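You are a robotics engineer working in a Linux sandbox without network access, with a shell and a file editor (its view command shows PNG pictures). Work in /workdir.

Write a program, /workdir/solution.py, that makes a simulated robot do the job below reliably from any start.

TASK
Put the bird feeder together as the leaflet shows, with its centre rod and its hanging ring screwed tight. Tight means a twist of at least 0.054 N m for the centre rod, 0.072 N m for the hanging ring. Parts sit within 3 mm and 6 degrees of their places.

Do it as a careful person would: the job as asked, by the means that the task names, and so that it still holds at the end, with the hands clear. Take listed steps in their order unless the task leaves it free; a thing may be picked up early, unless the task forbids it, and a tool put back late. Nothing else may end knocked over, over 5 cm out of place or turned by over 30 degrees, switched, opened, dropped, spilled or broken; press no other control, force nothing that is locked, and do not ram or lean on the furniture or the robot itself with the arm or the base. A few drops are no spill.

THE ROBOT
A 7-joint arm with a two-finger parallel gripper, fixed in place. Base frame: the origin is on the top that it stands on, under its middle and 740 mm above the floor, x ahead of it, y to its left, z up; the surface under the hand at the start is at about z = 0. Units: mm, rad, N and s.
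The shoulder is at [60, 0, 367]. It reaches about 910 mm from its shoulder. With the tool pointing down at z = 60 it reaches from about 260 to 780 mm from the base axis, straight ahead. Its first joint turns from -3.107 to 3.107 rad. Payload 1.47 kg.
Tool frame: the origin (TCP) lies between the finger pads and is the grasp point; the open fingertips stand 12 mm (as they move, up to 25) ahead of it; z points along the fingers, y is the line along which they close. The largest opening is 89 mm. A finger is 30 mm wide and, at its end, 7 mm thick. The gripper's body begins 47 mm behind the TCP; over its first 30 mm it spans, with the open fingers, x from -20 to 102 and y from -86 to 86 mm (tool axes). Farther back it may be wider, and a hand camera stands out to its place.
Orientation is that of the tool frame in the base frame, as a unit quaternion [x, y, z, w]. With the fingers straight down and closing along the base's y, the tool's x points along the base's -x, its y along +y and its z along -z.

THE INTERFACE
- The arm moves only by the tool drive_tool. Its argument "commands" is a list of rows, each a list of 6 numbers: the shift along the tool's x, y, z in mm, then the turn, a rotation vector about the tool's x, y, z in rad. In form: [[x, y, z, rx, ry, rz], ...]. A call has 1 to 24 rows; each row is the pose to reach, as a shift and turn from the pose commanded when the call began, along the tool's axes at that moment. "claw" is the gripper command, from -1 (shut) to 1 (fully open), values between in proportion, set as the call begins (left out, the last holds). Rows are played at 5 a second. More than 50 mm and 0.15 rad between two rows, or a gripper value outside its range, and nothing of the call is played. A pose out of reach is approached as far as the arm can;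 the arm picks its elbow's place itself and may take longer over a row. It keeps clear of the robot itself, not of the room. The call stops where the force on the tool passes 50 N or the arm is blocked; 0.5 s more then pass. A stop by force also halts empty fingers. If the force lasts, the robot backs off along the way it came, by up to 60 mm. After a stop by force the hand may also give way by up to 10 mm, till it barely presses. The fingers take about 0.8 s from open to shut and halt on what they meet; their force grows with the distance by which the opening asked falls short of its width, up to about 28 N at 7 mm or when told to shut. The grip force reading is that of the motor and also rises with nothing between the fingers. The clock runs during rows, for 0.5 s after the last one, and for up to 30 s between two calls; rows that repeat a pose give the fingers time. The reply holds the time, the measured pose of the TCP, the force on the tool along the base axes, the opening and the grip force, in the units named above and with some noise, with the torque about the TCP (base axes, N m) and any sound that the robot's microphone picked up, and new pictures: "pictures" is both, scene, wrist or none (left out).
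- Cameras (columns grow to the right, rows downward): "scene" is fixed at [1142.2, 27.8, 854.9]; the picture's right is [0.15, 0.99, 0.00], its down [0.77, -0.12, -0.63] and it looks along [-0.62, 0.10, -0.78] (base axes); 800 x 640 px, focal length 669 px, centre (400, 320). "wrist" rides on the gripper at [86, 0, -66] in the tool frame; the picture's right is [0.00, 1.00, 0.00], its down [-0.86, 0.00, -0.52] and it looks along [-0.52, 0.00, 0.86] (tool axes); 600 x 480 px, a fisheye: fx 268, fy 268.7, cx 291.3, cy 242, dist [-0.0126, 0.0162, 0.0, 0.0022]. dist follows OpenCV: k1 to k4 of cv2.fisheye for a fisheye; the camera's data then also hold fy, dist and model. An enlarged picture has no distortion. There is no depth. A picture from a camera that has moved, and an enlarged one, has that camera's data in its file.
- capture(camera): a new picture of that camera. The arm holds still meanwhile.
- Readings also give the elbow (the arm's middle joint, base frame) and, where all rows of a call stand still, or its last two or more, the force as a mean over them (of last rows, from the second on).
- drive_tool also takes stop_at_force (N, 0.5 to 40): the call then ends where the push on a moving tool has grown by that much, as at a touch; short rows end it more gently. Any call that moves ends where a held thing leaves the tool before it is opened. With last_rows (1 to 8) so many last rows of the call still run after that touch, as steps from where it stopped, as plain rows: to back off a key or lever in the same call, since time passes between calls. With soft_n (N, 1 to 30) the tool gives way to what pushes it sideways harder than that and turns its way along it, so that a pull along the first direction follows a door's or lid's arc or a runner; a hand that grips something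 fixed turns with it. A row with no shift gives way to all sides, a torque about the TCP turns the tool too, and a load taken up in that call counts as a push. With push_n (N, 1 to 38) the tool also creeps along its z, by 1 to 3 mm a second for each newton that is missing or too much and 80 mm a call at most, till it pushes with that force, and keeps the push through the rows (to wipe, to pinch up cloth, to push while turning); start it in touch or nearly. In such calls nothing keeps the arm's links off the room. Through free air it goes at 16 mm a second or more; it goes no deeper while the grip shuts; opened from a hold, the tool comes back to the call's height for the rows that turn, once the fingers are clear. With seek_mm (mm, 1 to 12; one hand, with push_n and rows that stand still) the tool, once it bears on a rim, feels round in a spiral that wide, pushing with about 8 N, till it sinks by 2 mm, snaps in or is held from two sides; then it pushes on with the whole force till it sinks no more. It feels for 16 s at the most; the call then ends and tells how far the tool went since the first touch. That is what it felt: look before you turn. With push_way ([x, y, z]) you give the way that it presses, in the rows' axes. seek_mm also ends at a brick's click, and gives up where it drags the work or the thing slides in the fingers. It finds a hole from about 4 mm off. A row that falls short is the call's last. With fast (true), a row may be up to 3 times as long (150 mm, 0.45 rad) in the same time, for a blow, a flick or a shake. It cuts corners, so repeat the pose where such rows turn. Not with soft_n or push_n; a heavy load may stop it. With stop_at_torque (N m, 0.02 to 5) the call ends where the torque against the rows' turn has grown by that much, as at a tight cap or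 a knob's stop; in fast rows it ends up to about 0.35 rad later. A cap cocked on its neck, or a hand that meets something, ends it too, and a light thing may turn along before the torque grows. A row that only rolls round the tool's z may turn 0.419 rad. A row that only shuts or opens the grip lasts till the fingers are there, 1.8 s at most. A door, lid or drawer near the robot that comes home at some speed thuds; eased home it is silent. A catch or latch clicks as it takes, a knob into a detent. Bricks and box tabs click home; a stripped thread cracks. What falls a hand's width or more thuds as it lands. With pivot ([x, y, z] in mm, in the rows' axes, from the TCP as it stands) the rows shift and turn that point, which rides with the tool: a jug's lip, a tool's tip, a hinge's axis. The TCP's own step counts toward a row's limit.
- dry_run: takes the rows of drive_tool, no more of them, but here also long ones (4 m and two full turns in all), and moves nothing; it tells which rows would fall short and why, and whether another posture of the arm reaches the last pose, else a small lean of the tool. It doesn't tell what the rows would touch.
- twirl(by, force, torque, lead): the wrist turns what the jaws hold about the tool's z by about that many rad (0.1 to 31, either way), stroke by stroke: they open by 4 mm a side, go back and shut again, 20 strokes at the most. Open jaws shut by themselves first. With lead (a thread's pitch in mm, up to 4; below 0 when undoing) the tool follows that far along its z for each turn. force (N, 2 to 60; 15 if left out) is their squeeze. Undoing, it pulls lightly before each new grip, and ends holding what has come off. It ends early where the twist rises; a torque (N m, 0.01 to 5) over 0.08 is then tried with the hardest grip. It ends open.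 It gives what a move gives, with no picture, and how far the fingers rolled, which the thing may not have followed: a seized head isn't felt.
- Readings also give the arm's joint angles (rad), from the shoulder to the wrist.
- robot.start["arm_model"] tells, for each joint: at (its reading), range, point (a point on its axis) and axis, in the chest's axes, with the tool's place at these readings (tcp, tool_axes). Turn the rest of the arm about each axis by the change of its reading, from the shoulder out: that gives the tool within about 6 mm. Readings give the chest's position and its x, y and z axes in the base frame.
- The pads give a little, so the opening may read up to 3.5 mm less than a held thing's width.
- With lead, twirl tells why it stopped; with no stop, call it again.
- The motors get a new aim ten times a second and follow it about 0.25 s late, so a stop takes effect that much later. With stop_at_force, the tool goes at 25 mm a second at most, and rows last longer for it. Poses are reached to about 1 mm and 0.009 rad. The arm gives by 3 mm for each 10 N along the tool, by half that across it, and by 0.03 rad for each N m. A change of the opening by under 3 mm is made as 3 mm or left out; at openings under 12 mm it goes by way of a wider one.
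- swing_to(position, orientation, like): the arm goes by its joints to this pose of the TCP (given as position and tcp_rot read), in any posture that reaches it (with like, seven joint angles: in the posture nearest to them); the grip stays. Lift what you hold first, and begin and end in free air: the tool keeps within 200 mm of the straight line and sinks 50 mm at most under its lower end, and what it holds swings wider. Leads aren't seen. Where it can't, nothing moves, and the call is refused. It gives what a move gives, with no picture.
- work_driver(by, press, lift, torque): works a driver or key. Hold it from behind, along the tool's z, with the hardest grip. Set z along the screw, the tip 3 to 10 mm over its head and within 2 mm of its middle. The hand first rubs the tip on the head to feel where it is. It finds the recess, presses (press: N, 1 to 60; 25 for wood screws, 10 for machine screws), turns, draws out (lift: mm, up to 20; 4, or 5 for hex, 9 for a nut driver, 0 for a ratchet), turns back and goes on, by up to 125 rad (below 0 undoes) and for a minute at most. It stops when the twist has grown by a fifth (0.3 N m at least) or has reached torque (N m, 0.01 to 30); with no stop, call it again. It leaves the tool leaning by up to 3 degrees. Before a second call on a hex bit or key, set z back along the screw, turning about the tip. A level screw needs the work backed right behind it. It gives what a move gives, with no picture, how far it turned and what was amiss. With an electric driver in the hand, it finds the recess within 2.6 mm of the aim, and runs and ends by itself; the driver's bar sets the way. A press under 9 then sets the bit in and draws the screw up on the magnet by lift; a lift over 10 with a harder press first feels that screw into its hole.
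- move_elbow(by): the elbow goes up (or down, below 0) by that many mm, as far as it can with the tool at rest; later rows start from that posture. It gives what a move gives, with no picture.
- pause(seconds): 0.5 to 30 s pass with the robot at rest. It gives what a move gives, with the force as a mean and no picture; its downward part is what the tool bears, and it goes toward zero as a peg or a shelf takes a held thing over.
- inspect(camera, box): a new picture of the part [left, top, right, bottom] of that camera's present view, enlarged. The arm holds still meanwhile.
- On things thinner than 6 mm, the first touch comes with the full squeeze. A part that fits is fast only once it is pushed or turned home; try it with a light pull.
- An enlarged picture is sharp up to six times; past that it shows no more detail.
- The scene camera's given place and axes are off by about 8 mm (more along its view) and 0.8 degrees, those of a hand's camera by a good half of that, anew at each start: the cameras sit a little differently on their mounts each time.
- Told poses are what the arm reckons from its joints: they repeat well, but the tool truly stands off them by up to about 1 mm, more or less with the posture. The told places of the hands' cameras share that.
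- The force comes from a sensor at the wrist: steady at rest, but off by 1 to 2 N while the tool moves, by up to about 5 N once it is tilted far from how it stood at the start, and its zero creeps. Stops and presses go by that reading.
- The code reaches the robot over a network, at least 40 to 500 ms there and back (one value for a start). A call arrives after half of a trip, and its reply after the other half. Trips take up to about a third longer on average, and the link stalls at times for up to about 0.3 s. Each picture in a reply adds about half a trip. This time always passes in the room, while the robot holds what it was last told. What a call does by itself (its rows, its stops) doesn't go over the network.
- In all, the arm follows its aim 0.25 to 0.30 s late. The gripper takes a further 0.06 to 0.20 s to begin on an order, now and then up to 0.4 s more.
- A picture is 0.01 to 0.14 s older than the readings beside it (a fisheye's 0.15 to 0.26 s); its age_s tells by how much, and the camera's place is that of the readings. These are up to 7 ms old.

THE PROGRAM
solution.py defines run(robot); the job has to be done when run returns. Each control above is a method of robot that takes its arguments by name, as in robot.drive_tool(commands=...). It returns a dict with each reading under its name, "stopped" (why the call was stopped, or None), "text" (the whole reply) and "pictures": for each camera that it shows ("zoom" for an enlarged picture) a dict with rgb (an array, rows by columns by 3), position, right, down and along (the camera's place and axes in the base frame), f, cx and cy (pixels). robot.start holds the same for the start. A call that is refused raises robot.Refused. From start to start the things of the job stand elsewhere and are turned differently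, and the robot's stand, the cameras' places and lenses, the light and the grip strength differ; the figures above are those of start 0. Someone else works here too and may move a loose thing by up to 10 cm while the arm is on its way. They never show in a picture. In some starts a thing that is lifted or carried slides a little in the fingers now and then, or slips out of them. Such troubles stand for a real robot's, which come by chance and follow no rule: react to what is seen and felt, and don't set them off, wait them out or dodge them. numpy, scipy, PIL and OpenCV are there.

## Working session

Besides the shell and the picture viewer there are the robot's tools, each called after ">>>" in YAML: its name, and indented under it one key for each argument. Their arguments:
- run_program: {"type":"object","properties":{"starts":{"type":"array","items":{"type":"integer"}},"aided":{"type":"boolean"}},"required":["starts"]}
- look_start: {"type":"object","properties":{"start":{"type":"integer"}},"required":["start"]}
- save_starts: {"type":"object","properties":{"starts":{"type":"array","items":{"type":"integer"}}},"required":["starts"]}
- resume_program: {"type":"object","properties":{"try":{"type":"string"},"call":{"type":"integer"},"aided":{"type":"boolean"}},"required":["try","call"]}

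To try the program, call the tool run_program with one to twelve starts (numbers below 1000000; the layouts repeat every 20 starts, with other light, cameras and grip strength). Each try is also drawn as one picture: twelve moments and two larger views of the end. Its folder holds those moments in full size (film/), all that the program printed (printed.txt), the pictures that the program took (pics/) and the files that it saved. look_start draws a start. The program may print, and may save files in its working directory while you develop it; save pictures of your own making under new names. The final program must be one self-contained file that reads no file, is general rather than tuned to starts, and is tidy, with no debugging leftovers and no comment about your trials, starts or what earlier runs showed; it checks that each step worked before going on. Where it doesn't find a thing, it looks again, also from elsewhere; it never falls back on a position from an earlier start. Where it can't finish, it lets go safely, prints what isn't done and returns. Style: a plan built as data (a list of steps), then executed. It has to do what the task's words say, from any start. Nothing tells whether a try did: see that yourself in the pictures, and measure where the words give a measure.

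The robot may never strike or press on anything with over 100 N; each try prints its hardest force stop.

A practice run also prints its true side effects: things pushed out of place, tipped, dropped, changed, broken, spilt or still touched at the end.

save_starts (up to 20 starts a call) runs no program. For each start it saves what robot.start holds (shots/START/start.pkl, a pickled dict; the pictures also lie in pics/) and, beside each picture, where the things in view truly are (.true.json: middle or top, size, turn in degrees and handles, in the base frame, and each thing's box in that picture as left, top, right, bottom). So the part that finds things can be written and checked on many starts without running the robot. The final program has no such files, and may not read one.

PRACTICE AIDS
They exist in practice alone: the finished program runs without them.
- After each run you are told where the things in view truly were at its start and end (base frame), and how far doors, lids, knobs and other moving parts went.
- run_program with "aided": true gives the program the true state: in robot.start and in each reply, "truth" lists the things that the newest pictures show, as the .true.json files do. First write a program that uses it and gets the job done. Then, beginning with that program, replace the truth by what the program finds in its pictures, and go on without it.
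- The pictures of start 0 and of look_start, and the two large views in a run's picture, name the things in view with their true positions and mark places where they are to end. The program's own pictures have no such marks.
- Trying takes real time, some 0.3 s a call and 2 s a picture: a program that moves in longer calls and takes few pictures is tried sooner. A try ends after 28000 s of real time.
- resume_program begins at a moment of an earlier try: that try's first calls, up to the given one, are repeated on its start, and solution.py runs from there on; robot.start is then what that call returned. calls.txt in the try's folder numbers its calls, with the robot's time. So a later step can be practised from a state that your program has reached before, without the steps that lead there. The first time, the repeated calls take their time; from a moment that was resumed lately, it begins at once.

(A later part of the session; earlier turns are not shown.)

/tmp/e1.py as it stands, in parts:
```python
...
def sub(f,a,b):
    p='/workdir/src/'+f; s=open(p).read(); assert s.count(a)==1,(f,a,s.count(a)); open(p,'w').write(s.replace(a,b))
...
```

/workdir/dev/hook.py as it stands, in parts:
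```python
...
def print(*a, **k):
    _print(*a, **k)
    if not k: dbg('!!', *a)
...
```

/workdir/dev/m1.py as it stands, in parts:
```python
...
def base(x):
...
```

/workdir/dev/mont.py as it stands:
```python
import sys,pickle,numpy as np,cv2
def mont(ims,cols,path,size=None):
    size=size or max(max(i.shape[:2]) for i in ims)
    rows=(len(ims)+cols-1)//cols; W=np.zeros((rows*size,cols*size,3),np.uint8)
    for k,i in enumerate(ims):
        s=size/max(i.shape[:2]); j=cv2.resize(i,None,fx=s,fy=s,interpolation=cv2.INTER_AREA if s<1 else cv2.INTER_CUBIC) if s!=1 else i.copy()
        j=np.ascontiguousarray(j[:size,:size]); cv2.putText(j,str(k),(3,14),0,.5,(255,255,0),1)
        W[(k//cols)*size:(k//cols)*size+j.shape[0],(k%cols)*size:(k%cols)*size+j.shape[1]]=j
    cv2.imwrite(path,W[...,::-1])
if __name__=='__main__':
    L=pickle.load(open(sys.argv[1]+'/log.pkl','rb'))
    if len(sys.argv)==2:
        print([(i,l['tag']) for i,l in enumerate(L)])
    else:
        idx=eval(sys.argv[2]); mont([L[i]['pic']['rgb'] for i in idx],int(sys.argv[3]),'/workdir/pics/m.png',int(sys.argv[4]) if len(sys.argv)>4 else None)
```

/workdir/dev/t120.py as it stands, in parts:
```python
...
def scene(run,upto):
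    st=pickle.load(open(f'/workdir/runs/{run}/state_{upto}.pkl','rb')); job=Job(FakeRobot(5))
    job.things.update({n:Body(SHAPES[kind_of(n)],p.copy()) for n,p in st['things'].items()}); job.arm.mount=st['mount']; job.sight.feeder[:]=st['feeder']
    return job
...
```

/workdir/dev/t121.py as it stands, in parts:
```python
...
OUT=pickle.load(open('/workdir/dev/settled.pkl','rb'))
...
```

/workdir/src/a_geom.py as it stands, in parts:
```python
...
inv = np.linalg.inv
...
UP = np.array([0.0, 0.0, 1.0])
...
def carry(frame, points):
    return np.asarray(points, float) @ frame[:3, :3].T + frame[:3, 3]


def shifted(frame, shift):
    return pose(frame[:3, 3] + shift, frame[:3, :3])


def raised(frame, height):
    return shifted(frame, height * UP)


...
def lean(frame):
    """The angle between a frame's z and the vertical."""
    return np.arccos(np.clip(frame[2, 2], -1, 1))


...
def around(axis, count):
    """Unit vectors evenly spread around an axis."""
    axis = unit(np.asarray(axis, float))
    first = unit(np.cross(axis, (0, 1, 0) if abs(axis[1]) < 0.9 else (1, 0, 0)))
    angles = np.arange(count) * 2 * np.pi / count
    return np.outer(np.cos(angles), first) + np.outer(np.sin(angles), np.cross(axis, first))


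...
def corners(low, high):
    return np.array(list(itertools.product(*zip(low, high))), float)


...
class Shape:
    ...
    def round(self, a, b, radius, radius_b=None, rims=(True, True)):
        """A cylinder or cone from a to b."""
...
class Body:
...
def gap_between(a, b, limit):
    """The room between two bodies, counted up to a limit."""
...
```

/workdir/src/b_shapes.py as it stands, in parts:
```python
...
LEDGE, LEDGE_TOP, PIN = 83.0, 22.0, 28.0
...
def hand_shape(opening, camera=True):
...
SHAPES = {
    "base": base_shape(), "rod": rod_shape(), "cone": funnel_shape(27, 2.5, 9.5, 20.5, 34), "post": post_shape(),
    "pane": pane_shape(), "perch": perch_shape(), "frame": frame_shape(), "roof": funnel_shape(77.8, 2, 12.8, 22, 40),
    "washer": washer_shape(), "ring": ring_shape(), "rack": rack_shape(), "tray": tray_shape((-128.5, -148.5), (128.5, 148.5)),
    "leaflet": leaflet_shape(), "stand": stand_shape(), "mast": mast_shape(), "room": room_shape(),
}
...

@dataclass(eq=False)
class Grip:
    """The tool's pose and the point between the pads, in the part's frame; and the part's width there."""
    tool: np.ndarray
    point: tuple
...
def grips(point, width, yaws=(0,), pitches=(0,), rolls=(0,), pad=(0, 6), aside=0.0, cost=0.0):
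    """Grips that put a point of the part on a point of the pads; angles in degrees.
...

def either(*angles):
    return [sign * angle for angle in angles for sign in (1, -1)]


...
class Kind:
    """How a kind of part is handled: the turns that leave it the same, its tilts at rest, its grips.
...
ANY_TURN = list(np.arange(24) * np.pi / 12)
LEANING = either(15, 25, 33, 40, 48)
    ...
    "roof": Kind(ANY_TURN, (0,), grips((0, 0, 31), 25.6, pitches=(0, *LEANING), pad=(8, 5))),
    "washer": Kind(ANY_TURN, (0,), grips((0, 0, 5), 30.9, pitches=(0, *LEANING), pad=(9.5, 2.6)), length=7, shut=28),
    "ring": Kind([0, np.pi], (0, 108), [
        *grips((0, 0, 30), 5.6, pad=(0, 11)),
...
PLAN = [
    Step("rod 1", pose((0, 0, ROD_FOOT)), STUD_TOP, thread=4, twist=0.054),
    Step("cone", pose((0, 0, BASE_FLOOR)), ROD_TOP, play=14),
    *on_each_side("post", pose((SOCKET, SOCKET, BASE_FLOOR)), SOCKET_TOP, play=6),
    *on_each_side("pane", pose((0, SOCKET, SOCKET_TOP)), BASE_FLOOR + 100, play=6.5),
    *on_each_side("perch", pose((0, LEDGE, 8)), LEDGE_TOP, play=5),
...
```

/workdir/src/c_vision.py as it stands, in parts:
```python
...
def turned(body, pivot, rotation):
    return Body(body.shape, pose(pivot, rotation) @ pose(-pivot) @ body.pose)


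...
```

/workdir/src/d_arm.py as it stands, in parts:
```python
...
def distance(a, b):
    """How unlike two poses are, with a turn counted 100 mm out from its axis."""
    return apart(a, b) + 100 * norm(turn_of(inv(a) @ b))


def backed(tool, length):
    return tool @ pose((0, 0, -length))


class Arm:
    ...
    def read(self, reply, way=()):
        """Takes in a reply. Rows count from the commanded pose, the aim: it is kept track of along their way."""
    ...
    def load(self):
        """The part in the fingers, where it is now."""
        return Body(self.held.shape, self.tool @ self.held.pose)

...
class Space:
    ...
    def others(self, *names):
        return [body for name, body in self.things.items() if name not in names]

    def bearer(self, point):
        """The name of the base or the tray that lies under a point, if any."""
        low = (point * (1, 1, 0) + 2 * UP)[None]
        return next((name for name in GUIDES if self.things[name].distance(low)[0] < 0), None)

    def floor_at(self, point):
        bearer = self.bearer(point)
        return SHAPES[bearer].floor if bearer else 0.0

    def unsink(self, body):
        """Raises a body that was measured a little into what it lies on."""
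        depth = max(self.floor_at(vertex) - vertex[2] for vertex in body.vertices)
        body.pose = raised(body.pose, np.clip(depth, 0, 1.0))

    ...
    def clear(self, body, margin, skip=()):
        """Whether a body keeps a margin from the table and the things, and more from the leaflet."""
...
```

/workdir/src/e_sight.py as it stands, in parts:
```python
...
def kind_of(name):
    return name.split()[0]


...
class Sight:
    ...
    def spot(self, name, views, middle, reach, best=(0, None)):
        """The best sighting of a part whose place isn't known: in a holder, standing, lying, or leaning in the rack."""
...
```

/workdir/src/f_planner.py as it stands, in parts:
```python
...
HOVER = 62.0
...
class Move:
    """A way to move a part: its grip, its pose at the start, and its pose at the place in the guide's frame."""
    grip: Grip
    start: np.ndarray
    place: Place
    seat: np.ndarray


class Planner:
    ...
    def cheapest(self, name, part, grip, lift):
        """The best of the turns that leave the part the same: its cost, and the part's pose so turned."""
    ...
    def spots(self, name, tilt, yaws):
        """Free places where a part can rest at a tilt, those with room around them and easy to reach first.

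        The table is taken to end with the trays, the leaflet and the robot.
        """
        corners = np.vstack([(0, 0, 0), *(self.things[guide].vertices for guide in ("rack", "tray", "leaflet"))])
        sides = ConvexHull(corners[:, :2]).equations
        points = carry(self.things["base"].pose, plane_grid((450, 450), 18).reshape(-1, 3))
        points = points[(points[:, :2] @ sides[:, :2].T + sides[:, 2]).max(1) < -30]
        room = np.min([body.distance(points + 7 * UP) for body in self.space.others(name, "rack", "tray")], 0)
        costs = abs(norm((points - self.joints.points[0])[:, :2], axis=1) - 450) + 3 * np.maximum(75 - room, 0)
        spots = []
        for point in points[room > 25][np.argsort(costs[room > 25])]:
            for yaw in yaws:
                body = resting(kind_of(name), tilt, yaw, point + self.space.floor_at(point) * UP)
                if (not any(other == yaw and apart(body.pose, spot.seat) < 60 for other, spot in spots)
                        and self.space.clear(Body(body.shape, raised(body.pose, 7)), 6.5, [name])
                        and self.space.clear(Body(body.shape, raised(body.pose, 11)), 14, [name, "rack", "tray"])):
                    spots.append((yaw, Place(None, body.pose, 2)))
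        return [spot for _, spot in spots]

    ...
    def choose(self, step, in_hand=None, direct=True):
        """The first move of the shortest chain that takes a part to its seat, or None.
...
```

```bash
cd /workdir; ls runs | tail -15; ls runs/041_start1033 runs/041_start1026 | head -30; ls runs/041_start1033/pics | wc -l; cat runs/041_start1033/printed.txt | head -30; cat runs/041_start1026/printed.txt | head -40; cat dev/tools.py; cat b build.sh; nproc; free -m
```

```text
039_start1025
039_start1029
039_start1031
041_start1023
041_start1025
041_start1026
041_start1028
041_start1030
041_start1033
041_start1034
041_start1040
041_start1041
041_start1044
041_start1049
041_start1051
runs/041_start1026:
calls.txt
film.png
printed.txt
solution.py

runs/041_start1033:
calls.txt
film.png
printed.txt
solution.py
0
washer: the arm stopped on its way: the held thing left the tool; the commanded pose is now the measured one
washer: the part slipped out of the fingers
washer: the part was not found
washer: the part was not found
washer: the part was not found
washer: the part was not found
washer: the part was not found
washer: the part was not found
washer: the part was not found
washer: the part was not found
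washer: the part was not found
washer: the part was not found
washer: the part was not found
washer: the part was not found
washer: the part was not found
washer: the part was not found
washer: the part was not found
washer: the part was not found
washer: the part was not found
washer: the part was not found
washer: the part was not found
washer: the part was not found
washer: the part was not found
stopped: the washer could not be fitted
not done: washer, ring
roof: the part slipped out of the fingers
ring: the part slipped out of the fingers
ring: no grip is in reach
ring: no grip is in reach
ring: no grip is in reach
ring: the part was not found
ring: no grip is in reach
ring: no grip is in reach
ring: no grip is in reach
ring: the part is not where it was seen
ring: the part was not found
ring: no grip is in reach
ring: no grip is in reach
stopped: the ring could not be fitted
not done: ring
import sys,pickle,glob,json; sys.path.insert(0,'/workdir/dev')
import numpy as np
np.set_printoptions(precision=2,suppress=True,linewidth=200)
for f in sorted(glob.glob('/workdir/src/*.py')): exec(compile(open(f).read(),f,'exec'),globals())
from mont import mont
M0=np.array([[0,1,0],[-.8557,0,-.5175],[-.5175,0,.8557]]).T; m0=np.array([86,0,-66.])
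def overlay(view,bodies,covers=(),crop=True,size=600,pad=15,gamma=1):
    U=[view.project(visible_edges(b,view,covers,3)[0]) for b in bodies]; A=np.vstack(U)
    lo,hi=np.zeros(2,int),view.size
    if crop and len(A): lo=np.maximum(A.min(0)-pad,0).astype(int); hi=np.minimum(A.max(0)+pad,view.size).astype(int)
    im=view.rgb[lo[1]:hi[1],lo[0]:hi[0]]; k=size/max(im.shape[:2]); im=cv2.resize(im,None,fx=k,fy=k,interpolation=cv2.INTER_CUBIC)
    if gamma!=1: im=(255*(im/255.)**gamma).astype(np.uint8)
    for j,V in enumerate(U):
        for u in (V-lo+.5)*k-.5: cv2.circle(im,tuple((u*16).astype(int).tolist()),11,[(255,0,255),(0,255,255),(255,255,0)][j%3],-1,16,4)
    return im
def oldview(l,cal=pickle.load(open('/workdir/dev/cal0.pkl','rb'))):
    if l['camera']=='scene': return View(l['pic'])
    T=told_pose(l['pic'])[:3,:3]@M0.T
    return View(l['pic'],pose(l['pic']['position']-T@m0-[1.2,-1.2,0],T),pose(m0+cal[3:],turn(cal[:3])@M0))
def start(s): return pickle.load(open(f'/workdir/shots/{s}/start.pkl','rb'))
def truth(s): return json.load(open(f'/workdir/shots/{s}/pics/000_scene.true.json'))['things']
def show(ims,cols=3,size=None): mont(ims,min(cols,len(ims)),'/workdir/pics/m.png',size)
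def xyz(T): return np.r_[T[:3,3],np.degrees(heading(T)),np.degrees(lean(T))]
def load(run):
    import os
    d=f'/workdir/runs/{run}/'; L=pickle.load(open(d+'log.pkl','rb')) if os.path.exists(d+'log.pkl') else {}
    if 'views' not in L:
        L['views']=[]
        with open(d+'log.stream','rb') as f:
            while f.peek(1): L['views'].append(pickle.load(f))
        L.setdefault('things',L['views'][-1]['things'])
    return L
def logview(l,mount=None):
    v=View(l['pic'],l['tool'],l['mount'] if mount is None else mount,[Body(hand_shape(round(l['opening']),False),l['tool'])] if l['tool'] is not None else [],l.get('tint',(-.08,.08,0)))
    if l['tool'] is None and l.get('scene') is not None: v.pose=l['scene']; v.covers=[Body(hand_shape(round(l['opening'])),l['at'])]
    return v
def bodies(l): return {n:Body(SHAPES[n.split()[0]],p) for n,p in l['things'].items()}
class FakeRobot:
    def __init__(s,n): s.start=start(n)
def fake(n,things=None,mount=None,tool=None):
    arm=Arm(FakeRobot(n)); sp=Space(arm)
    if things: sp.things.update({k:Body(SHAPES[k.split()[0]],p.copy()) for k,p in things.items()})
    if mount is not None: arm.mount=mount
    if tool is not None: arm.tool=tool; arm.angles=arm.joints.solve(tool)
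    return arm,sp
def dbg(*a): print(*a)
#!/bin/bash
# ./b LAST [resume state]
cd /workdir; printf 'LAST = "%s"\nRESUME = "%s"\n' "$1" "${2:+/workdir/runs/$2}" > /tmp/cfg.py; ./build.sh dev "dev/x1.py /tmp/cfg.py"
#!/bin/bash
# build.sh            -> final program;  build.sh dev [extra.py] -> with development hooks
cd /workdir
if [ "$1" = dev ]; then cat src/*.py dev/hook.py $2 > solution.py; else cat src/*.py | grep -v '^\s*dbg(' > solution.py; fi
python3 -m py_compile solution.py && wc -l solution.py; rm -rf __pycache__
2
               total        used        free      shared  buff/cache   available
Mem:            3984         356        3527          13         329        3628
Swap:              0           0           0ls: cannot access 'runs/041_start1033/pics': No such file or directory
```

```bash
cd /workdir; cat dev/hook.py dev/x1.py dev/x4.py dev/m.py; cat /tmp/cfg.py; cat /tmp/e1.py | head -20
```

```text
# ======== development hooks (not part of the final program)
import pickle as _pk, time as _time, traceback as _tb, sys as _sys
np.set_printoptions(precision=2, suppress=True, linewidth=220)
_LOG = []; _CALLS = [0]; _STATE = {}
def xyz(T): return np.r_[T[:3, 3], np.degrees(heading(T)), np.degrees(lean(T))].round(2)
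class _Robot:
    def __init__(s, r): s.r = r; s.start = r.start; s.Refused = r.Refused; s.f = open('calls.log', 'w')
    def __getattr__(s, name):
        def call(**k):
            t = _time.time(); a = getattr(s.r, name)(**k); _CALLS[0] += 1
            if a.get('truth'): _STATE['truth'] = a['truth']
            kk = {x: y for x, y in k.items() if x not in ('commands', 'like', 'orientation')}
            extra = [l for l in a['text'].split('\n') if l.split(':')[0] not in ('time', 'position', 'tcp_rot', 'ft_force', 'moment', 'finger_gap', 'grasp_force', 'joint angles', 'elbow', 'chest position', 'chest axes', "joints allow a turn about the tool's z of")] if name not in ('inspect', 'capture') else ''
            if name in ('inspect', 'capture'): print(_CALLS[0], name, kk, 'pic', len(_LOG), file=s.f, flush=True)
            else: print(_CALLS[0], name, kk, len(k.get('commands', ())), np.array(k['commands'][-1]) if 'commands' in k else '', '->', a.get('time'), a.get('position'), 'f', a.get('ft_force'), 'm', a.get('moment'), 'gap', a.get('finger_gap'), 'q', np.array(a.get('joint angles', [])), extra, '%.1fs' % (_time.time() - t), file=s.f, flush=True)
            return a
        return call
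_view_init = View.__init__
def _init(self, picture, tool=None, mount=None, *a, **k):
    _view_init(self, picture, tool, mount, *a, **k)
    arm = _STATE.get('arm'); space = _STATE.get('space')
    self.index = len(_LOG)
    _LOG.append(dict(pic=picture, tint=self.tint, tool=tool, mount=mount, call=_CALLS[0], opening=arm and arm.opening, truth=_STATE.get('truth'),
                     held=arm and arm.held and (_kind(arm.held), arm.held.pose.copy()),
                     things=space and {n: b.pose.copy() for n, b in space.things.items()}, at=arm and arm.tool, scene=arm and arm.scene and arm.scene.pose))
    with open('log.stream', 'ab') as f: _pk.dump(_LOG[-1], f)
    if len(_LOG) > 8: _LOG[-1] = None
View.__init__ = _init
def _kind(body): return [k for k, v in SHAPES.items() if v is body.shape][0]
_space_init = Space.__init__
def _sinit(self, arm): _space_init(self, arm); _STATE.update(arm=arm, space=self)
Space.__init__ = _sinit
_DBG = open('dbg.log', 'w')
def dbg(*a): _print('#%d' % (_CALLS[0] + _STATE.get('call0', 0)), 'p%d' % (len(_LOG) - 1), *a, file=_DBG, flush=True)
_print = print
def print(*a, **k):
    _print(*a, **k)
    if not k: dbg('!!', *a)
_run = run
def run(robot):
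    t = _time.time()
    try:
        (dev_main if 'dev_main' in globals() else _run)(_Robot(robot))
    except Exception:
        _tb.print_exc(file=_sys.stdout); _tb.print_exc(file=_DBG); _DBG.flush()
    finally:
        sp = _STATE.get('space')
        _pk.dump(dict(things=sp and {n: b.pose for n, b in sp.things.items()}, mount=sp and sp.arm.mount), open('log.pkl', 'wb'))
        print('calls', _CALLS[0], 'pictures', len(_LOG), 'real %.0f s' % (_time.time() - t), 'cpu %.0f s' % _time.process_time(), 'MB %.0f' % (__import__('resource').getrusage(0).ru_maxrss / 1e3))

def _save(job, tag):
    _pk.dump(dict(things={n: b.pose for n, b in job.things.items()}, mount=job.arm.mount, tint=job.arm.tint, feeder=job.sight.feeder, call=_CALLS[0] + _STATE.get('call0', 0),
                  wrist={k: v for k, v in _LOG[0]['pic'].items()}, scene=job.arm.scene.pose, scene_pic=_STATE['scene_pic']), open('state_%s.pkl' % tag.replace(' ', ''), 'wb'))
    dbg('==', tag, 'call', _CALLS[0] + _STATE.get('call0', 0), 'real %.0f' % (_time.time() - _T0))
_T0 = _time.time()
def dev_main(robot):
    if RESUME:
        st = _pk.load(open(RESUME, 'rb')); robot.start.setdefault('pictures', {})['wrist'] = st['wrist']; _STATE['call0'] = st['call']
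    job = Job(robot)
    if RESUME:
        job.things.update({n: Body(SHAPES[kind_of(n)], p) for n, p in st['things'].items()}); job.arm.mount = st['mount']; job.arm.tint = st['tint']; job.sight.feeder[:] = st['feeder']; _STATE['scene_pic'] = st['scene_pic']; job.arm.scene = View(st['scene_pic']); job.arm.scene.pose = st['scene']
    else:
        job.survey(); _STATE['scene_pic'] = _LOG[job.arm.scene.index]['pic']; _save(job, 'survey')
    for step in PLAN:
        if LAST == 'survey': return
        if step.name not in job.sight.feeder:
            job.fit(step); _save(job, step.name)
            if step.name == LAST: return
    print('review', job.sight.review())

# practice only: some parts are let go in the air after their lift, to try the recoveries
_pick = Job.pick
_SETS = (("pane 1",), ("pane 2",), ("pane 2",))
def _drops(job):
    if 'rng' not in _STATE:
        _STATE['rng'] = np.random.default_rng(int(abs(job.things['base'].pose[0, 3]) * 100))
        _STATE['drops'] = set(_SETS[_STATE['rng'].integers(3)]); _STATE['all'] = set(_STATE['drops']); print('drops', sorted(_STATE['drops']))
    return _STATE['drops']
def _let_fall(self, step):
    _pick(self, step)
    if step.name in _drops(self) and self.arm.held:
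        _STATE['drops'].remove(step.name); arm, rng = self.arm, _STATE['rng']
        for _ in range(6):
            goal = shifted(arm.tool, np.r_[rng.uniform(-11, 11, 2), rng.uniform(5, 35)])
            if self.space.hand_clear(goal, arm.opening, 4) and arm.joints.solve(goal) is not None:
                arm.line(goal, 8, stop_at_force=12); break
        place = arm.load.centre; low = arm.load.vertices[:, 2].min(); arm.held = None; print("LET FALL", step.name, place.round(), 'from %.0f' % low)
        arm.fingers(min(arm.opening + 12, WIDEST)); arm.rest(); arm.fingers(0)
        raise Trouble("let fall", place)
Job.pick = _let_fall
_withdraw = Job.withdraw
def _timed(self):
    if _time.process_time() > _STATE['until']: raise TimeoutError()
    _withdraw(self)
Job.withdraw = _timed
def dev_main(robot):
    job = Job(robot); _STATE['until'] = 1e9
    job.survey(); _STATE['scene_pic'] = _LOG[job.arm.scene.index]['pic']; _save(job, 'survey'); _drops(job)
    last = max(k for k, step in enumerate(PLAN) if step.name in _STATE['all'] or kind_of(step.name) == 'pane')
    failed = []
    for step in PLAN[:last + 1]:
        kind = kind_of(step.name)
        if kind == 'cone' or 'pane' in failed: continue
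        if ('rod' in failed and kind in ('cone', 'frame', 'roof')) or ('post' in failed and kind in ('pane', 'frame', 'roof')): continue
        _STATE['until'] = _time.process_time() + 300
        try:
            job.fit(step); _save(job, step.name)
        except (Trouble, TimeoutError):
            print('FAILED', step.name); failed.append(kind); _STATE['until'] = 1e9; job.leave(step.name)
    print('failed', failed)
import sys,glob,cv2,numpy as np
run=sys.argv[1]; ims=[]; w=int(sys.argv[3]) if len(sys.argv)>3 else 5; s=1600//w
for i in eval('['+sys.argv[2]+']'):
    f=glob.glob('/workdir/runs/%s/pics/%03d_*.png'%(run,i))
    if not f: continue
    im=cv2.imread(f[0]); k=s/max(im.shape[:2]); im=cv2.resize(im,None,fx=k,fy=k,interpolation=cv2.INTER_AREA)
    im=(255*(im/255.)**.75).astype(np.uint8); o=np.zeros((s,s,3),np.uint8); o[:im.shape[0],:im.shape[1]]=im[:s,:s]
    cv2.putText(o,str(i),(4,18),0,.6,(0,255,255),2); ims.append(o)
while len(ims)%w: ims.append(ims[0]*0)
cv2.imwrite('/workdir/pics/m.png',np.vstack([np.hstack(ims[i:i+w]) for i in range(0,len(ims),w)]))
LAST = "pane 4"
RESUME = ""
import sys; sys.path.insert(0,'/workdir/dev')
def sub(f,a,b):
    p='/workdir/src/'+f; s=open(p).read(); assert s.count(a)==1,(f,a,s.count(a)); open(p,'w').write(s.replace(a,b))
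sub('d_arm.py','''        """Goes through free air to a pose; where the robot refuses a swing, it tries another way."""
        if abs(self.arm.angles[2]) > 0.35 and not self.links_clear(self.arm.angles, 15):
            self.arm.lift_elbow()
        for refusals in range(4):
            legs = next(itertools.islice(self.routes(goal), 3 * refusals, None), None)
            if legs is None:
                break
            try:
                for manner, tool, angles in legs:
                    self.arm.swing(tool, angles) if manner == SWING else self.arm.line(tool, 45)
                    if self.arm.stopped or apart(self.arm.tool, tool) > 8:
                        raise Trouble(f"the arm stopped on its way: {self.arm.stopped}")
                return
            except self.arm.robot.Refused:
                dbg("swing refused", xyz(tool), angles)
                continue
        raise Trouble("there is no clear way for the arm")
```

```bash
cd /workdir; head -5 runs/041_start1033/calls.txt; grep -l "slipped\|slid" runs/*/printed.txt | while read f; do echo $f $(grep -h "slipped\|slid" $f | tr '\n' ';'); done; grep -n -i "left the tool" runs/*/calls.log | cut -c1-260 | head -30
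```

```text
1 2.0 s drive_tool
2 2.3 s capture
3 9.6 s swing_to
4 10.8 s drive_tool
5 11.1 s inspect
runs/002_start0/printed.txt {'stopped': None, 'text': 'time: 0.0\nposition: [461.2, -40.8, 333.6]\ntcp_rot: [-0.001, 1.0, 0.0, 0.0]\nft_force: [0.0, 0.0, 0.0]\nmoment: [0.0, 0.0, 0.0]\nfinger_gap: 88.9\ngrasp_force: 0.1\njoint angles: [1.424, 1.066, -1.99, 2.175, 0.927, 1.59, 2.274]\nelbow: [143.2, 236.9, 527.8]\nchest position: [0.1, 0.1, 367.0]\nchest axes: [[1.0, 0.0002, 0.0], [-0.0002, 1.0, 0.0], [0.0, 0.0, 1.0]]', 'time': 0.0, 'position': [461.2, -40.8, 333.6], 'tcp_rot': [-0.001, 1.0, 0.0, 0.0], 'ft_force': [0.0, 0.0, 0.0], 'moment': [0.0, 0.0, 0.0], 'finger_gap': 88.9, 'grasp_force': 0.1, 'joint angles': [1.424, 1.066, -1.99, 2.175, 0.927, 1.59, 2.274], 'elbow': [143.2, 236.9, 527.8], 'chest position': [0.1, 0.1, 367.0], 'chest axes': [[1.0, 0.0002, 0.0], [-0.0002, 1.0, 0.0], [0.0, 0.0, 1.0]], 'truth': [{'name': 'feeder base', 'centre': [503.0, 42.0, 13.0], 'size': [182.0, 182.0, 26.0], 'yaw': 139.0, 'tilt': 0, 'foot_top_z': [0.0, 26.0]}, {'name': 'seed cone', 'centre': [729.0, -30.0, 21.0], 'size': [54.0, 51.0, 34.0], 'yaw': 133.0, 'tilt': 0, 'foot_top_z': [4.0, 38.0]}, {'name': 'grooved post', 'centre': [431.0, 255.0, 54.0], 'size': [16.0, 16.0, 100.0], 'yaw': 135.0, 'tilt': 0, 'foot_top_z': [4.0, 104.0]}, {'name': 'clear pane', 'centre': [160.0, 221.0, 44.0], 'size': [71.0, 3.0, 80.0], 'yaw': 135.0, 'tilt': 0, 'foot_top_z': [4.0, 84.0]}, {'name': 'perch', 'centre': [258.0, 124.0, 25.0], 'size': [88.0, 12.0, 42.0], 'yaw': 135.0, 'tilt': 0, 'foot_top_z': [4.0, 46.0]}, {'name': 'grooved post', 'centre': [397.0, 289.0, 54.0], 'size': [16.0, 16.0, 100.0], 'yaw': 135.0, 'tilt': 0, 'foot_top_z': [4.0, 104.0]}, {'name': 'clear pane', 'centre': [194.0, 255.0, 44.0], 'size':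 [71.0, 3.0, 80.0], 'yaw': 135.0, 'tilt': 0, 'foot_top_z': [4.0, 84.0]}, {'name': 'perch', 'centre': [291.0, 157.0, 25.0], 'size': [88.0, 12.0, 42.0], 'yaw': 135.0, 'tilt': 0, 'foot_top_z': [4.0, 46.0]}, {'name': 'grooved post', 'centre': [363.0, 323.0, 54.0], 'size': [16.0, 16.0, 100.0], 'yaw': 135.0, 'tilt': 0, 'foot_top_z': [4.0, 104.0]}, {'name': 'clear pane', 'centre': [227.0, 288.0, 44.0], 'size': [71.0, 3.0, 80.0], 'yaw': 135.0, 'tilt': 0, 'foot_top_z': [4.0, 84.0]}, {'name': 'perch', 'centre': [325.0, 190.0, 25.0], 'size': [88.0, 12.0, 42.0], 'yaw': 135.0, 'tilt': 0, 'foot_top_z': [4.0, 46.0]}, {'name': 'grooved post', 'centre': [329.0, 356.0, 54.0], 'size': [16.0, 16.0, 100.0], 'yaw': 135.0, 'tilt': 0, 'foot_top_z': [4.0, 104.0]}, {'name': 'clear pane', 'centre': [260.0, 321.0, 44.0], 'size': [71.0, 3.0, 80.0], 'yaw': 135.0, 'tilt': 0, 'foot_top_z': [4.0, 84.0]}, {'name': 'perch', 'centre': [358.0, 224.0, 25.0], 'size': [88.0, 12.0, 42.0], 'yaw': 135.0, 'tilt': 0, 'foot_top_z': [4.0, 46.0]}, {'name': 'top frame', 'centre': [815.0, -130.0, 16.0], 'size': [105.0, 105.0, 23.0], 'yaw': 133.0, 'tilt': 0, 'foot_top_z': [4.0, 27.0]}, {'name': 'copper roof', 'centre': [640.0, -154.0, 24.0], 'size': [156.0, 156.0, 40.0], 'yaw': 133.0, 'tilt': 0, 'foot_top_z': [4.0, 44.0]}], 'arm_model': {'at': [1.42489, 1.0657, -1.98968, 2.17398, 0.92642, 1.58965, 2.27469], 'range': [[-3.05433, 3.05433], [-2.02458, 2.05949], [-3.05433, 3.05433], [-0.05236, 3.15905], [-3.05433, 3.05433], [-1.65806, 3.10669], [-3.05433, 3.05433]], 'point': [[60.0, 0.0, 0.0], [60.0, 0.0, 0.0], [97.3, 253.7, 141.8], [143.2, 236.5, 160.5], [412.0, 16.7, 213.4], [412.0, 16.7, 213.4], [461.2, -41.1, 116.4]], 'axis': [[0.0, 0.0, 1.0], [-0.9894, 0.1455, 0.0], [0.1273, 0.8658, 0.4839], [0.4668, 0.3782, -0.7995], [0.6485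, -0.761, 0.0187], [0.7611, 0.6486, -0.0001], [-0.0001, 0.0, -1.0]], 'slides': [False, False, False, False, False, False, False], 'tcp': [461.2, -41.1, -33.4], 'tool_axes': [[-1.0, -0.0019, 0.0001], [-0.0019, 1.0, 0.0], [-0.0001, 0.0, -1.0]]}};
runs/018_start8/printed.txt pane 3: the part slipped out of the fingers;
runs/020_start5/printed.txt pane 3: the part slipped out of the fingers;
runs/022_start10/printed.txt washer: the part slipped out of the fingers;
runs/022_start19/printed.txt washer: the part slipped out of the fingers;
runs/024_start22/printed.txt washer: the part slipped out of the fingers;
runs/026_start60/printed.txt washer: the part slipped out of the fingers;
runs/026_start76/printed.txt pane 4: the part slipped out of the fingers;
runs/026_start77/printed.txt pane 1: the part slipped out of the fingers;
runs/028_start136/printed.txt pane 2: the part slipped out of the fingers;
runs/029_start143/printed.txt pane 1: the part slipped out of the fingers;
runs/030_start151/printed.txt ring: the part slipped out of the fingers;
runs/034_start180/printed.txt washer: the part slipped out of the fingers;
runs/034_start185/printed.txt pane 1: the part slipped out of the fingers;
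runs/034_start189/printed.txt pane 1: the part slipped out of the fingers;pane 3: the part slipped out of the fingers;
runs/034_start193/printed.txt washer: the part slipped out of the fingers;
runs/036_start240/printed.txt pane 2: the part slipped out of the fingers;
runs/037_start1003/printed.txt ring: the part slipped out of the fingers;
runs/037_start1006/printed.txt washer: the part slipped out of the fingers;
runs/037_start1013/printed.txt ring: the part slipped out of the fingers;
runs/039_start1021/printed.txt pane 3: the part slipped out of the fingers;perch 2: the part slipped out of the fingers;
runs/041_start1026/printed.txt roof: the part slipped out of the fingers;ring: the part slipped out of the fingers;
runs/041_start1033/printed.txt washer: the part slipped out of the fingers;
runs/018_start8/calls.log:299:299 drive_tool {'stop_at_force': 15} 6 [-16.81   0.3  -18.05   0.    -0.    -0.  ] -> 583.9 [530.3, -19.6, 206.8] f [-0.1, -0.5, 0.1] m [0.04, -0.01, -0.03] gap 0.0 q [-0.26  0.63  0.03  1.56  0.37  1.59  0.47] ['stopped in row 6:
runs/020_start3/calls.log:683:683 drive_tool {'claw': -0.348314606741573} 2 [0. 0. 0. 0. 0. 0.] -> 1331.7 [814.3, -147.2, 32.3] f [0.1, -0.7, -0.7] m [0.07, 0.03, 0.03] gap 29.2 q [-0.18  1.42 -0.01  0.68  0.    0.78  0.05] ['mean force: [0.43, -0.66, -0.99]',
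runs/020_start5/calls.log:299:299 drive_tool {'stop_at_force': 14} 7 [  8.67   0.28 -23.67  -0.    -0.     0.  ] -> 722.5 [670.1, 363.8, 120.3] f [0.1, -0.6, -0.9] m [0.12, -0.03, 0.02] gap 0.0 q [ 0.47  0.88  0.07  1.47  0.1   0.46 -0.38] ['stopped in row 7: 
runs/022_start10/calls.log:477:477 drive_tool {'claw': -0.348314606741573} 2 [0. 0. 0. 0. 0. 0.] -> 951.2 [829.5, -147.4, 33.0] f [1.6, -0.2, -0.3] m [0.07, 0.2, 0.0] gap 30.4 q [-0.21  1.34  0.03  0.92  0.05  0.45 -0.16] ['mean force: [1.63, -0.3, -0.18]', 's
runs/022_start10/calls.log:478:478 drive_tool {'stop_at_force': 14} 4 [  6.51  -0.4  -13.48   0.    -0.    -0.  ] -> 952.6 [829.0, -147.1, 48.1] f [1.4, -0.4, -0.5] m [0.09, 0.17, 0.02] gap 38.0 q [-0.21  1.29  0.03  0.96  0.05  0.46 -0.16] ['stopped in row 4:
runs/022_start19/calls.log:510:510 drive_tool {'claw': -0.348314606741573} 2 [0. 0. 0. 0. 0. 0.] -> 957.3 [818.5, -230.3, 32.9] f [0.1, -0.1, -0.3] m [0.03, -0.04, 0.01] gap 29.9 q [-0.33  1.41  0.04  0.79  0.05  0.52 -0.2 ] ['mean force: [-0.01, -0.2, 0.09]',
runs/024_start22/calls.log:438:438 drive_tool {'stop_at_force': 14} 4 [ -3.94   0.17 -14.4   -0.     0.    -0.  ] -> 900.7 [7.6, -288.9, 47.5] f [0.4, -0.3, 0.0] m [0.07, 0.06, 0.01] gap 27.6 q [-1.69  0.33 -0.05  2.63  0.04  0.45 -0.03] ['stopped in row 4: th
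runs/025_start31/calls.log:476:476 drive_tool {'claw': -0.3707865168539326} 2 [0. 0. 0. 0. 0. 0.] -> 948.5 [846.0, -227.3, 29.9] f [-0.7, 0.9, 2.4] m [0.0, 0.04, 0.02] gap 28.7 q [-0.27  1.52 -0.02  0.67  0.03  0.38 -0.01] ['mean force: [0.02, 0.45, 1.35]', 's
runs/026_start70/calls.log:469:469 drive_tool {'claw': -0.3707865168539326} 2 [0. 0. 0. 0. 0. 0.] -> 980.3 [829.7, -147.4, 33.9] f [0.5, 0.2, 0.3] m [-0.03, 0.08, -0.01] gap 29.2 q [-0.17  1.34 -0.03  0.92 -0.02  0.45  0.11] ['mean force: [0.55, -0.09, 0.1]', 
runs/026_start76/calls.log:286:286 swing_to {'position': [201.77751738165074, 215.69372334854185, 284.5760037716203]} 0  -> 567.7 [167.0, 214.1, 117.2] f [-0.3, 0.2, -1.4] m [0.09, 0.13, 0.0] gap 0.0 q [ 0.53 -0.05  0.12  2.93  1.15  0.78  0.39] ['stopped: the
runs/026_start77/calls.log:215:215 drive_tool {'stop_at_force': 14} 6 [-16.07  -0.09 -19.06   0.     0.     0.  ] -> 433.2 [258.8, 326.7, 117.0] f [-0.2, -0.7, -1.3] m [0.0, -0.15, 0.04] gap 0.0 q [ 1.33  0.39 -0.02  2.27 -0.7   0.99 -0.5 ] ['stopped in row 6:
runs/028_start131/calls.log:540:540 drive_tool {'claw': -0.3707865168539326} 2 [0. 0. 0. 0. 0. 0.] -> 1141.9 [845.6, -227.7, 29.3] f [0.3, 2.1, 2.1] m [-0.02, 0.0, -0.06] gap 28.8 q [-0.24  1.55 -0.1   0.61 -0.09  0.43  0.32] ['mean force: [0.03, 0.86, 1.35]',
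runs/028_start136/calls.log:240:240 drive_tool {'stop_at_force': 14} 7 [-16.38   0.16 -19.29   0.     0.     0.  ] -> 496.7 [222.4, 293.6, 117.6] f [1.6, 0.8, 0.9] m [-0.02, 0.23, -0.16] gap 0.0 q [ 1.41  0.3  -0.04  2.41 -0.67  0.98 -0.43] ['stopped in row 7:
runs/029_start143/calls.log:223:223 drive_tool {'stop_at_force': 14} 7 [-16.58   0.17 -19.04  -0.     0.     0.  ] -> 476.3 [326.3, 397.3, 117.1] f [-0.9, 1.6, 0.6] m [-0.14, -0.05, -0.05] gap 0.0 q [ 1.28  0.59 -0.05  1.94 -0.68  1.06 -0.65] ['stopped in row 
runs/030_start151/calls.log:483:483 swing_to {'position': [558.4944672461735, 57.425254389631824, 237.48563099420264]} 0  -> 967.4 [671.6, -66.2, 186.9] f [0.7, 7.0, 3.8] m [-0.67, -0.08, 0.01] gap 0.0 q [-0.12  0.62  0.01  1.59  0.01  0.9  -0.19] ['stopped: t
runs/030_start157/calls.log:511:511 drive_tool {'stop_at_force': 8.0} 2 [-0.7  -0.07  2.85  0.   -0.    0.  ] -> 1094.9 [520.4, 19.1, 186.1] f [0.5, 0.7, 3.0] m [0.02, 0.09, -0.01] gap 28.7 q [-0.01  0.09  0.04  2.46  0.26  0.37 -0.72] ['stopped in row 2: the 
runs/034_start171/calls.log:460:460 drive_tool {'claw': -0.3707865168539326} 2 [0. 0. 0. 0. 0. 0.] -> 946.3 [845.4, -231.0, 31.6] f [-0.2, -0.1, -0.2] m [0.03, -0.18, 0.02] gap 29.0 q [-0.3   1.52  0.02  0.67  0.03  0.38 -0.09] ['mean force: [-0.21, 0.34, 2.01
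runs/034_start185/calls.log:242:242 drive_tool {'stop_at_force': 14} 21 [-61.06  -0.3  -73.03  -0.    -0.     0.  ] -> 533.3 [455.4, 36.3, 146.5] f [1.6, -1.9, -0.9] m [0.17, 0.25, -0.25] gap 0.0 q [ 0.3   0.53 -0.05  1.9  -0.25  1.36 -0.29] ['stopped in row 7
runs/034_start189/calls.log:222:222 swing_to {'position': [435.2799869020626, 25.261860789342826, 218.4567415682643]} 0  -> 443.4 [703.6, 221.5, 171.7] f [1.7, -1.9, 3.1] m [-0.05, 0.22, 0.07] gap 0.0 q [ 0.21  0.67  0.12  1.71  0.41  0.37 -0.87] ['stopped: th
runs/034_start189/calls.log:378:378 drive_tool {} 4 [-78.38  -0.2  -77.3    0.    -0.    -0.  ] -> 834.6 [488.2, -113.8, 149.4] f [0.6, -0.7, 0.9] m [-0.01, 0.09, 0.05] gap 0.0 q [-0.69  0.52  0.14  1.99  0.63  1.19  0.6 ] ['heard: thud', 'stopped in row 4: th
runs/034_start193/calls.log:485:485 drive_tool {'stop_at_force': 14} 5 [ -6.56  -0.06 -13.65  -0.     0.    -0.  ] -> 1034.6 [198.8, -195.5, 48.1] f [0.2, 0.3, 0.4] m [-0.07, 0.02, 0.04] gap 27.6 q [-0.96  0.32 -0.    2.66  0.04  0.6   0.01] ['stopped in row 5
runs/036_start240/calls.log:289:289 drive_tool {'stop_at_force': 14} 7 [-16.01  -0.09 -19.76  -0.    -0.    -0.  ] -> 721.9 [253.1, 327.6, 119.0] f [0.5, 0.3, 0.2] m [0.01, 0.08, -0.07] gap 0.0 q [ 1.35  0.4  -0.02  2.26 -0.69  1.03 -0.48] ['stopped in row 7: 
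```

```bash
cd /workdir/dev; export OMP_NUM_THREADS=1; cat > t122.py <<'EOF'
from t121 import *
kind='ring'
for k in range(160):
    p=OUT[kind][k]; c=carry(p,SHAPES[kind].centre); m=abs(c[:2]).max()
    if m>=120: print(k,c.round(),round(np.degrees(lean(p))),'roll',round(np.degrees(np.arcsin(p[2,0]))), 'y.z %.2f'%p[2,1])
EOF
python3 t122.py | head -60
```

```text
0 [  96. -126.    8.] 107 roll -3 y.z 0.96
1 [-127. -114.    9.] 102 roll -23 y.z -0.89
3 [134. 125.  11.] 95 roll -36 y.z 0.80
4 [ 43. 147.   8.] 107 roll 0 y.z -0.95
6 [ 100. -130.    9.] 102 roll -23 y.z -0.89
8 [163.  44.  11.] 95 roll -36 y.z 0.80
9 [ -68. -140.    8.] 107 roll -3 y.z 0.96
10 [-121.  -80.    9.] 102 roll -23 y.z -0.89
11 [180.  -7.   8.] 107 roll -3 y.z 0.96
12 [121. -65.   8.] 107 roll 0 y.z -0.95
13 [122. 136.   8.] 107 roll -3 y.z 0.96
18 [-61. 131.   9.] 102 roll -23 y.z -0.89
20 [195.  26.   9.] 102 roll -23 y.z -0.89
21 [   0. -154.    8.] 107 roll 0 y.z -0.95
22 [-22. 171.   9.] 102 roll -23 y.z -0.89
23 [-217.   15.    8.] 107 roll 0 y.z -0.95
25 [  77. -130.    8.] 107 roll 0 y.z -0.95
27 [ -85. -137.    8.] 107 roll -3 y.z 0.96
28 [  2. 148.   8.] 107 roll -3 y.z 0.96
30 [ -71. -145.    8.] 107 roll 0 y.z -0.95
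31 [-126.   23.    8.] 107 roll 0 y.z -0.95
32 [-123.  101.    8.] 107 roll -3 y.z 0.96
34 [ -12. -149.    8.] 107 roll -3 y.z 0.96
37 [-126. -183.   11.] 95 roll -36 y.z 0.80
40 [137. -19.   8.] 107 roll -3 y.z 0.96
41 [ 52. 172.   8.] 107 roll 0 y.z -0.95
42 [-68. 135.   8.] 107 roll -3 y.z 0.96
50 [  30. -160.    8.] 107 roll -3 y.z 0.96
53 [-70. 163.   9.] 102 roll -23 y.z -0.89
56 [  43. -121.    8.] 107 roll -3 y.z 0.96
57 [124. -27.   8.] 107 roll -3 y.z 0.96
60 [ -68. -153.    8.] 107 roll -3 y.z 0.96
65 [163.  -0.   8.] 107 roll 0 y.z -0.95
66 [138.  15.   8.] 107 roll -3 y.z 0.96
67 [-139. -110.    8.] 107 roll 0 y.z -0.95
68 [125.   6.   8.] 107 roll 0 y.z -0.95
69 [135. -31.   9.] 102 roll -23 y.z -0.89
70 [  2. 143.   8.] 107 roll -3 y.z 0.96
72 [-35. 177.   8.] 107 roll -3 y.z 0.96
74 [ 20. 165.   8.] 107 roll -3 y.z 0.96
77 [-141.   84.    8.] 107 roll 0 y.z -0.95
80 [-113. -129.    8.] 107 roll -3 y.z 0.96
82 [ 162. -112.    9.] 102 roll -23 y.z -0.89
84 [186.  18.   8.] 107 roll -3 y.z 0.96
85 [-43. 121.   8.] 107 roll -3 y.z 0.96
88 [ 24. 122.   8.] 107 roll 0 y.z -0.95
93 [-80. 128.   8.] 107 roll -3 y.z 0.96
94 [129.  54.  11.] 95 roll -36 y.z 0.80
95 [-179.   29.    8.] 107 roll 0 y.z -0.95
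99 [128.  22.   8.] 107 roll 0 y.z -0.95
100 [ -59. -131.   11.] 95 roll -36 y.z 0.80
104 [ 48. 158.   8.] 107 roll 0 y.z -0.95
105 [-146.  -87.    9.] 102 roll -23 y.z -0.89
107 [-163.   17.    8.] 107 roll 0 y.z -0.95
108 [185. -13.   9.] 102 roll -23 y.z -0.89
113 [  -5. -131.    9.] 102 roll -23 y.z -0.89
114 [  33. -217.    8.] 107 roll -3 y.z 0.96
115 [135. -29.   8.] 107 roll 0 y.z -0.95
117 [-148.   27.    8.] 107 roll -3 y.z 0.96
123 [ 46. 126.   8.] 107 roll 0 y.z -0.95
```

```bash
cd /workdir; cat > /tmp/e2.py <<'EOF'
exec(open('/tmp/e1.py').read().split("sub('d_arm.py'")[0])
sub('b_shapes.py','''def either(*angles):''','''def pinches(points, width, yaws=(0,), rolls=(0,)):
    """Grips from all sides, some with a mere corner of the pads: enough to fetch a part out of a tight spot."""
    return [replace(grip, cost=abs(pad[0]) / 8 + 4 / pad[1]) for pad in itertools.product((0, -10, 10), (5, 2))
            for point in points for grip in grips(point, width, yaws, range(-170, 180, 20), rolls, pad)]


def either(*angles):''')
sub('b_shapes.py','''    "washer": Kind(ANY_TURN, (0,), grips((0, 0, 5), 30.9, pitches=(0, *LEANING), pad=(9.5, 2.6)), length=7, shut=28),
''','''    "washer": Kind(ANY_TURN, (0, 90), [
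        *grips((0, 0, 5), 30.9, pitches=(0, *LEANING), pad=(9.5, 2.6)),
        *grips((0, 0, 3.5), 30.9, pitches=either(50, 58), pad=(0, 3), cost=4)], length=7, shut=28),
''')
sub('b_shapes.py','''

@dataclass(eq=False)
class Step:''','''
PINCHES = {
    "rod": pinches(np.outer((20, 50, 80, 110), UP), 10),
    "cone": pinches([(0, 0, 28)], 19) + pinches([(0, 0, 1.5)], 54),
    "post": pinches(np.outer((10, 30, 50), UP), 15.8),
    "pane": pinches([(0, 0, 76), *corners((-31, 0, 40), (31, 0, 76))[[0, 1, 4, 5]]], 3) + pinches(np.outer((10, 40), UP), 71, either(90)),
    "perch": pinches([(x, 0, 36) for x in (0, *either(17, 38))], 12) + pinches([(x, 0, 10) for x in either(PIN)], 6),
    "washer": pinches([(0, 0, 3.5)], 30.9) + pinches([(11, 0, 3.5)], 7, rolls=[90]),
    "ring": pinches([(0, 0, 6.5)], 23.8, range(0, 180, 15)) + pinches([(0, 0, 28)], 31.8, [90])
    + pinches((0, 0, 28) + 13.1 * around((0, 1, 0), 8), 5.6),
}


@dataclass(eq=False)
class Step:''')
sub('f_planner.py','''        room = np.min([body.distance(points + 7 * UP) for body in self.space.others(name, "rack", "tray")], 0)
''','''        room = np.min([body.distance(points + 7 * UP) for body in self.space.others(name, "tray")], 0)
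''')
open('/workdir/src/f_planner.py','a').write('''
    def fetch(self, name):
        """A move with no place of its own: it just takes a part out of a tight spot. None if no pinch fits."""
        body, lift, best = self.things[name], self.lift(name), (np.inf, None)
        for grip in sorted(PINCHES.get(kind_of(name), ()), key=lambda grip: grip.cost):
            if grip.cost + 0.5 < best[0]:
                cost, start = self.cheapest(name, body.pose, grip, lift)
                if grip.cost + cost < best[0] and self.comes_out(name, shifted(start, lift), grip):
                    best = grip.cost + cost, Move(grip, start)
        return best[1]

    def comes_out(self, name, part, grip):
        """Whether a pinch touches a part nowhere else, and the hand can draw it back from a pose into free air."""
        hand, shape, tool = hand_shape(round(grip.width + 1.5)), SHAPES[kind_of(name)], part @ grip.tool
        ways = [(backed(tool, length), margin) for length, margin in ((20, 0), (40, 1), (HOVER, 4))]
        return gap_between(Body(hand, tool), Body(shape, part), 0) >= 0 and all(
            self.space.clear(body, margin, [name]) for at, margin in ways for body in (Body(hand, at), Body(shape, at @ inv(grip.tool))))
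''')
sub('f_planner.py','''    place: Place
    seat: np.ndarray
''','''    place: Place = None
    seat: np.ndarray = None
''')
EOF
python3 /tmp/e2.py; cd dev; cat > t121.py <<'EOF'
# grips for settled parts: t121.py KIND [n]
from t120 import *
from multiprocessing import Pool
RUNS='029_start140 025_start41 034_start162 025_start23 025_start44 025_start45 025_start46 026_start68 025_start49 026_start70 025_start31 025_start52 026_start73 025_start34 026_start76 026_start77 025_start58 026_start79'.split()
OUT=pickle.load(open('/workdir/dev/settled.pkl','rb'))
def setup(kind,k):
    rng=np.random.default_rng(k); run=RUNS[k%len(RUNS)]; job=scene(run,'washer' if kind=='ring' else 'roof'); base=job.things['base'].pose
    p=OUT[kind][k]; b=Body(SHAPES[kind],base@p); c=carry(p,b.shape.centre); m=abs(c[:2]).max()
    if c[2]<100 and m>100: b.pose=raised(b.pose,job.space.floor_at(b.centre)*(job.space.bearer(b.centre)!='base'))
    b=turned(b,b.centre,rng.normal(0,.02,3)); b.pose=shifted(b.pose,rng.normal(0,.35,3)); job.things[kind]=b; job.space.unsink(b)
    if min(gap_between(b,job.things[n],0) for n in ('rack','tray','leaflet'))<-1.2: return None
    where='roof' if c[2]>100 else 'base' if m<92 else 'beside' if m<120 else 'far'
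    return job,where,c,run
def one(a):
    kind,k=a; r=setup(kind,k)
    if r is None: return None
    job,where,c,run=r; t=time.time(); step=[s for s in PLAN if s.name==kind][0]
    mv=job.planner.choose(step); res=mv and ('final' if mv.place.final else 'stand' if lean(mv.seat)<.1 or lean(mv.seat)>3 else 'lay')
    if mv is None:
        mv=job.planner.fetch(kind); res=mv and 'pinch %.0f'%mv.grip.width
    return k,run,where,c.round(),round(np.degrees(lean(job.things[kind].pose))),res,round(time.time()-t,1),mv and round(mv.grip.cost,1)
if __name__=='__main__':
    kind=sys.argv[1]; ks=eval(sys.argv[2])
    with Pool(2) as p: R=[r for r in p.imap(one,[(kind,k) for k in ks]) if r]
    for w in ('roof','base','beside','far'): print(w,dict(collections.Counter(r[5] for r in R if r[2]==w)))
    for r in R:
        if r[5] is None: print(*r)
    print('slowest',sorted(r[6] for r in R)[-5:]); print('pinch costs',collections.Counter(r[7] for r in R if r[5] and 'pinch' in r[5]))
    pickle.dump(R,open('/tmp/R_%s.pkl'%kind,'wb'))
EOF
export OMP_NUM_THREADS=1; time timeout 550 python3 t121.py washer "range(80)"
```

```text
roof {'final': 12, 'pinch 7': 1}
base {None: 15, 'pinch 31': 1, 'final': 2, 'pinch 7': 1}
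beside {'final': 12, None: 14, 'pinch 7': 1}
far {'final': 12, None: 2}
1 025_start41 base [-56.  57.  21.] 139 None 3.1 None
4 025_start44 base [ 64. -57.  13.] 3 None 2.4 None
8 025_start49 beside [-54.  97.   3.] 177 None 1.7 None
15 026_start77 base [ 91. -74.   3.] 2 None 1.8 None
21 025_start23 base [ 73. -69.  13.] 133 None 2.5 None
23 025_start45 base [-56.  66.  18.] 153 None 2.2 None
24 025_start46 beside [  44. -104.    3.] 178 None 1.8 None
28 025_start31 base [-66. -48.  21.] 137 None 2.8 None
29 025_start52 beside [   6. -114.    3.] 0 None 1.7 None
32 026_start76 beside [  41. -107.    3.] 179 None 1.8 None
33 026_start77 base [ 51. -66.  26.] 164 None 2.7 None
34 025_start58 beside [-98.  65.   3.] 1 None 1.8 None
35 026_start79 far [-130.  -51.    3.] 178 None 1.6 None
36 029_start140 beside [   1. -110.    3.] 1 None 1.9 None
37 025_start41 beside [   6. -107.    8.] 20 None 1.9 None
38 034_start162 base [-59.  19.  25.] 166 None 2.4 None
39 025_start23 base [-86. -67.  15.] 57 None 2.5 None
42 025_start46 base [-56.  91.   3.] 179 None 1.9 None
43 026_start68 beside [-106.   20.    3.] 1 None 2.0 None
44 025_start49 beside [-110.  -23.    3.] 178 None 1.7 None
49 025_start34 beside [-109.  -19.    3.] 178 None 1.9 None
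50 026_start76 beside [ 15. 112.   3.] 1 None 1.7 None
52 025_start58 base [-70. -91.   3.] 1 None 1.9 None
53 026_start79 beside [ -26. -107.    3.] 1 None 1.7 None
54 029_start140 base [-66.  33.  24.] 169 None 2.7 None
55 025_start41 base [-54. -14.  11.] 4 None 2.5 None
57 025_start23 beside [  64. -101.    3.] 179 None 2.0 None
61 026_start68 far [-120.  -40.    3.] 1 None 1.9 None
68 026_start76 base [-68. -70.  11.] 148 None 1.7 None
71 026_start79 beside [ 69. -94.   3.] 1 None 1.7 None
72 029_start140 base [-90.  66.  11.] 148 None 1.9 None
slowest [2.7, 2.8, 3.1, 3.7, 3.8]
pinch costs Counter({2.0: 3, 0.8: 1})
real	0m44.135s
user	1m25.745s
sys	0m0.376s
```

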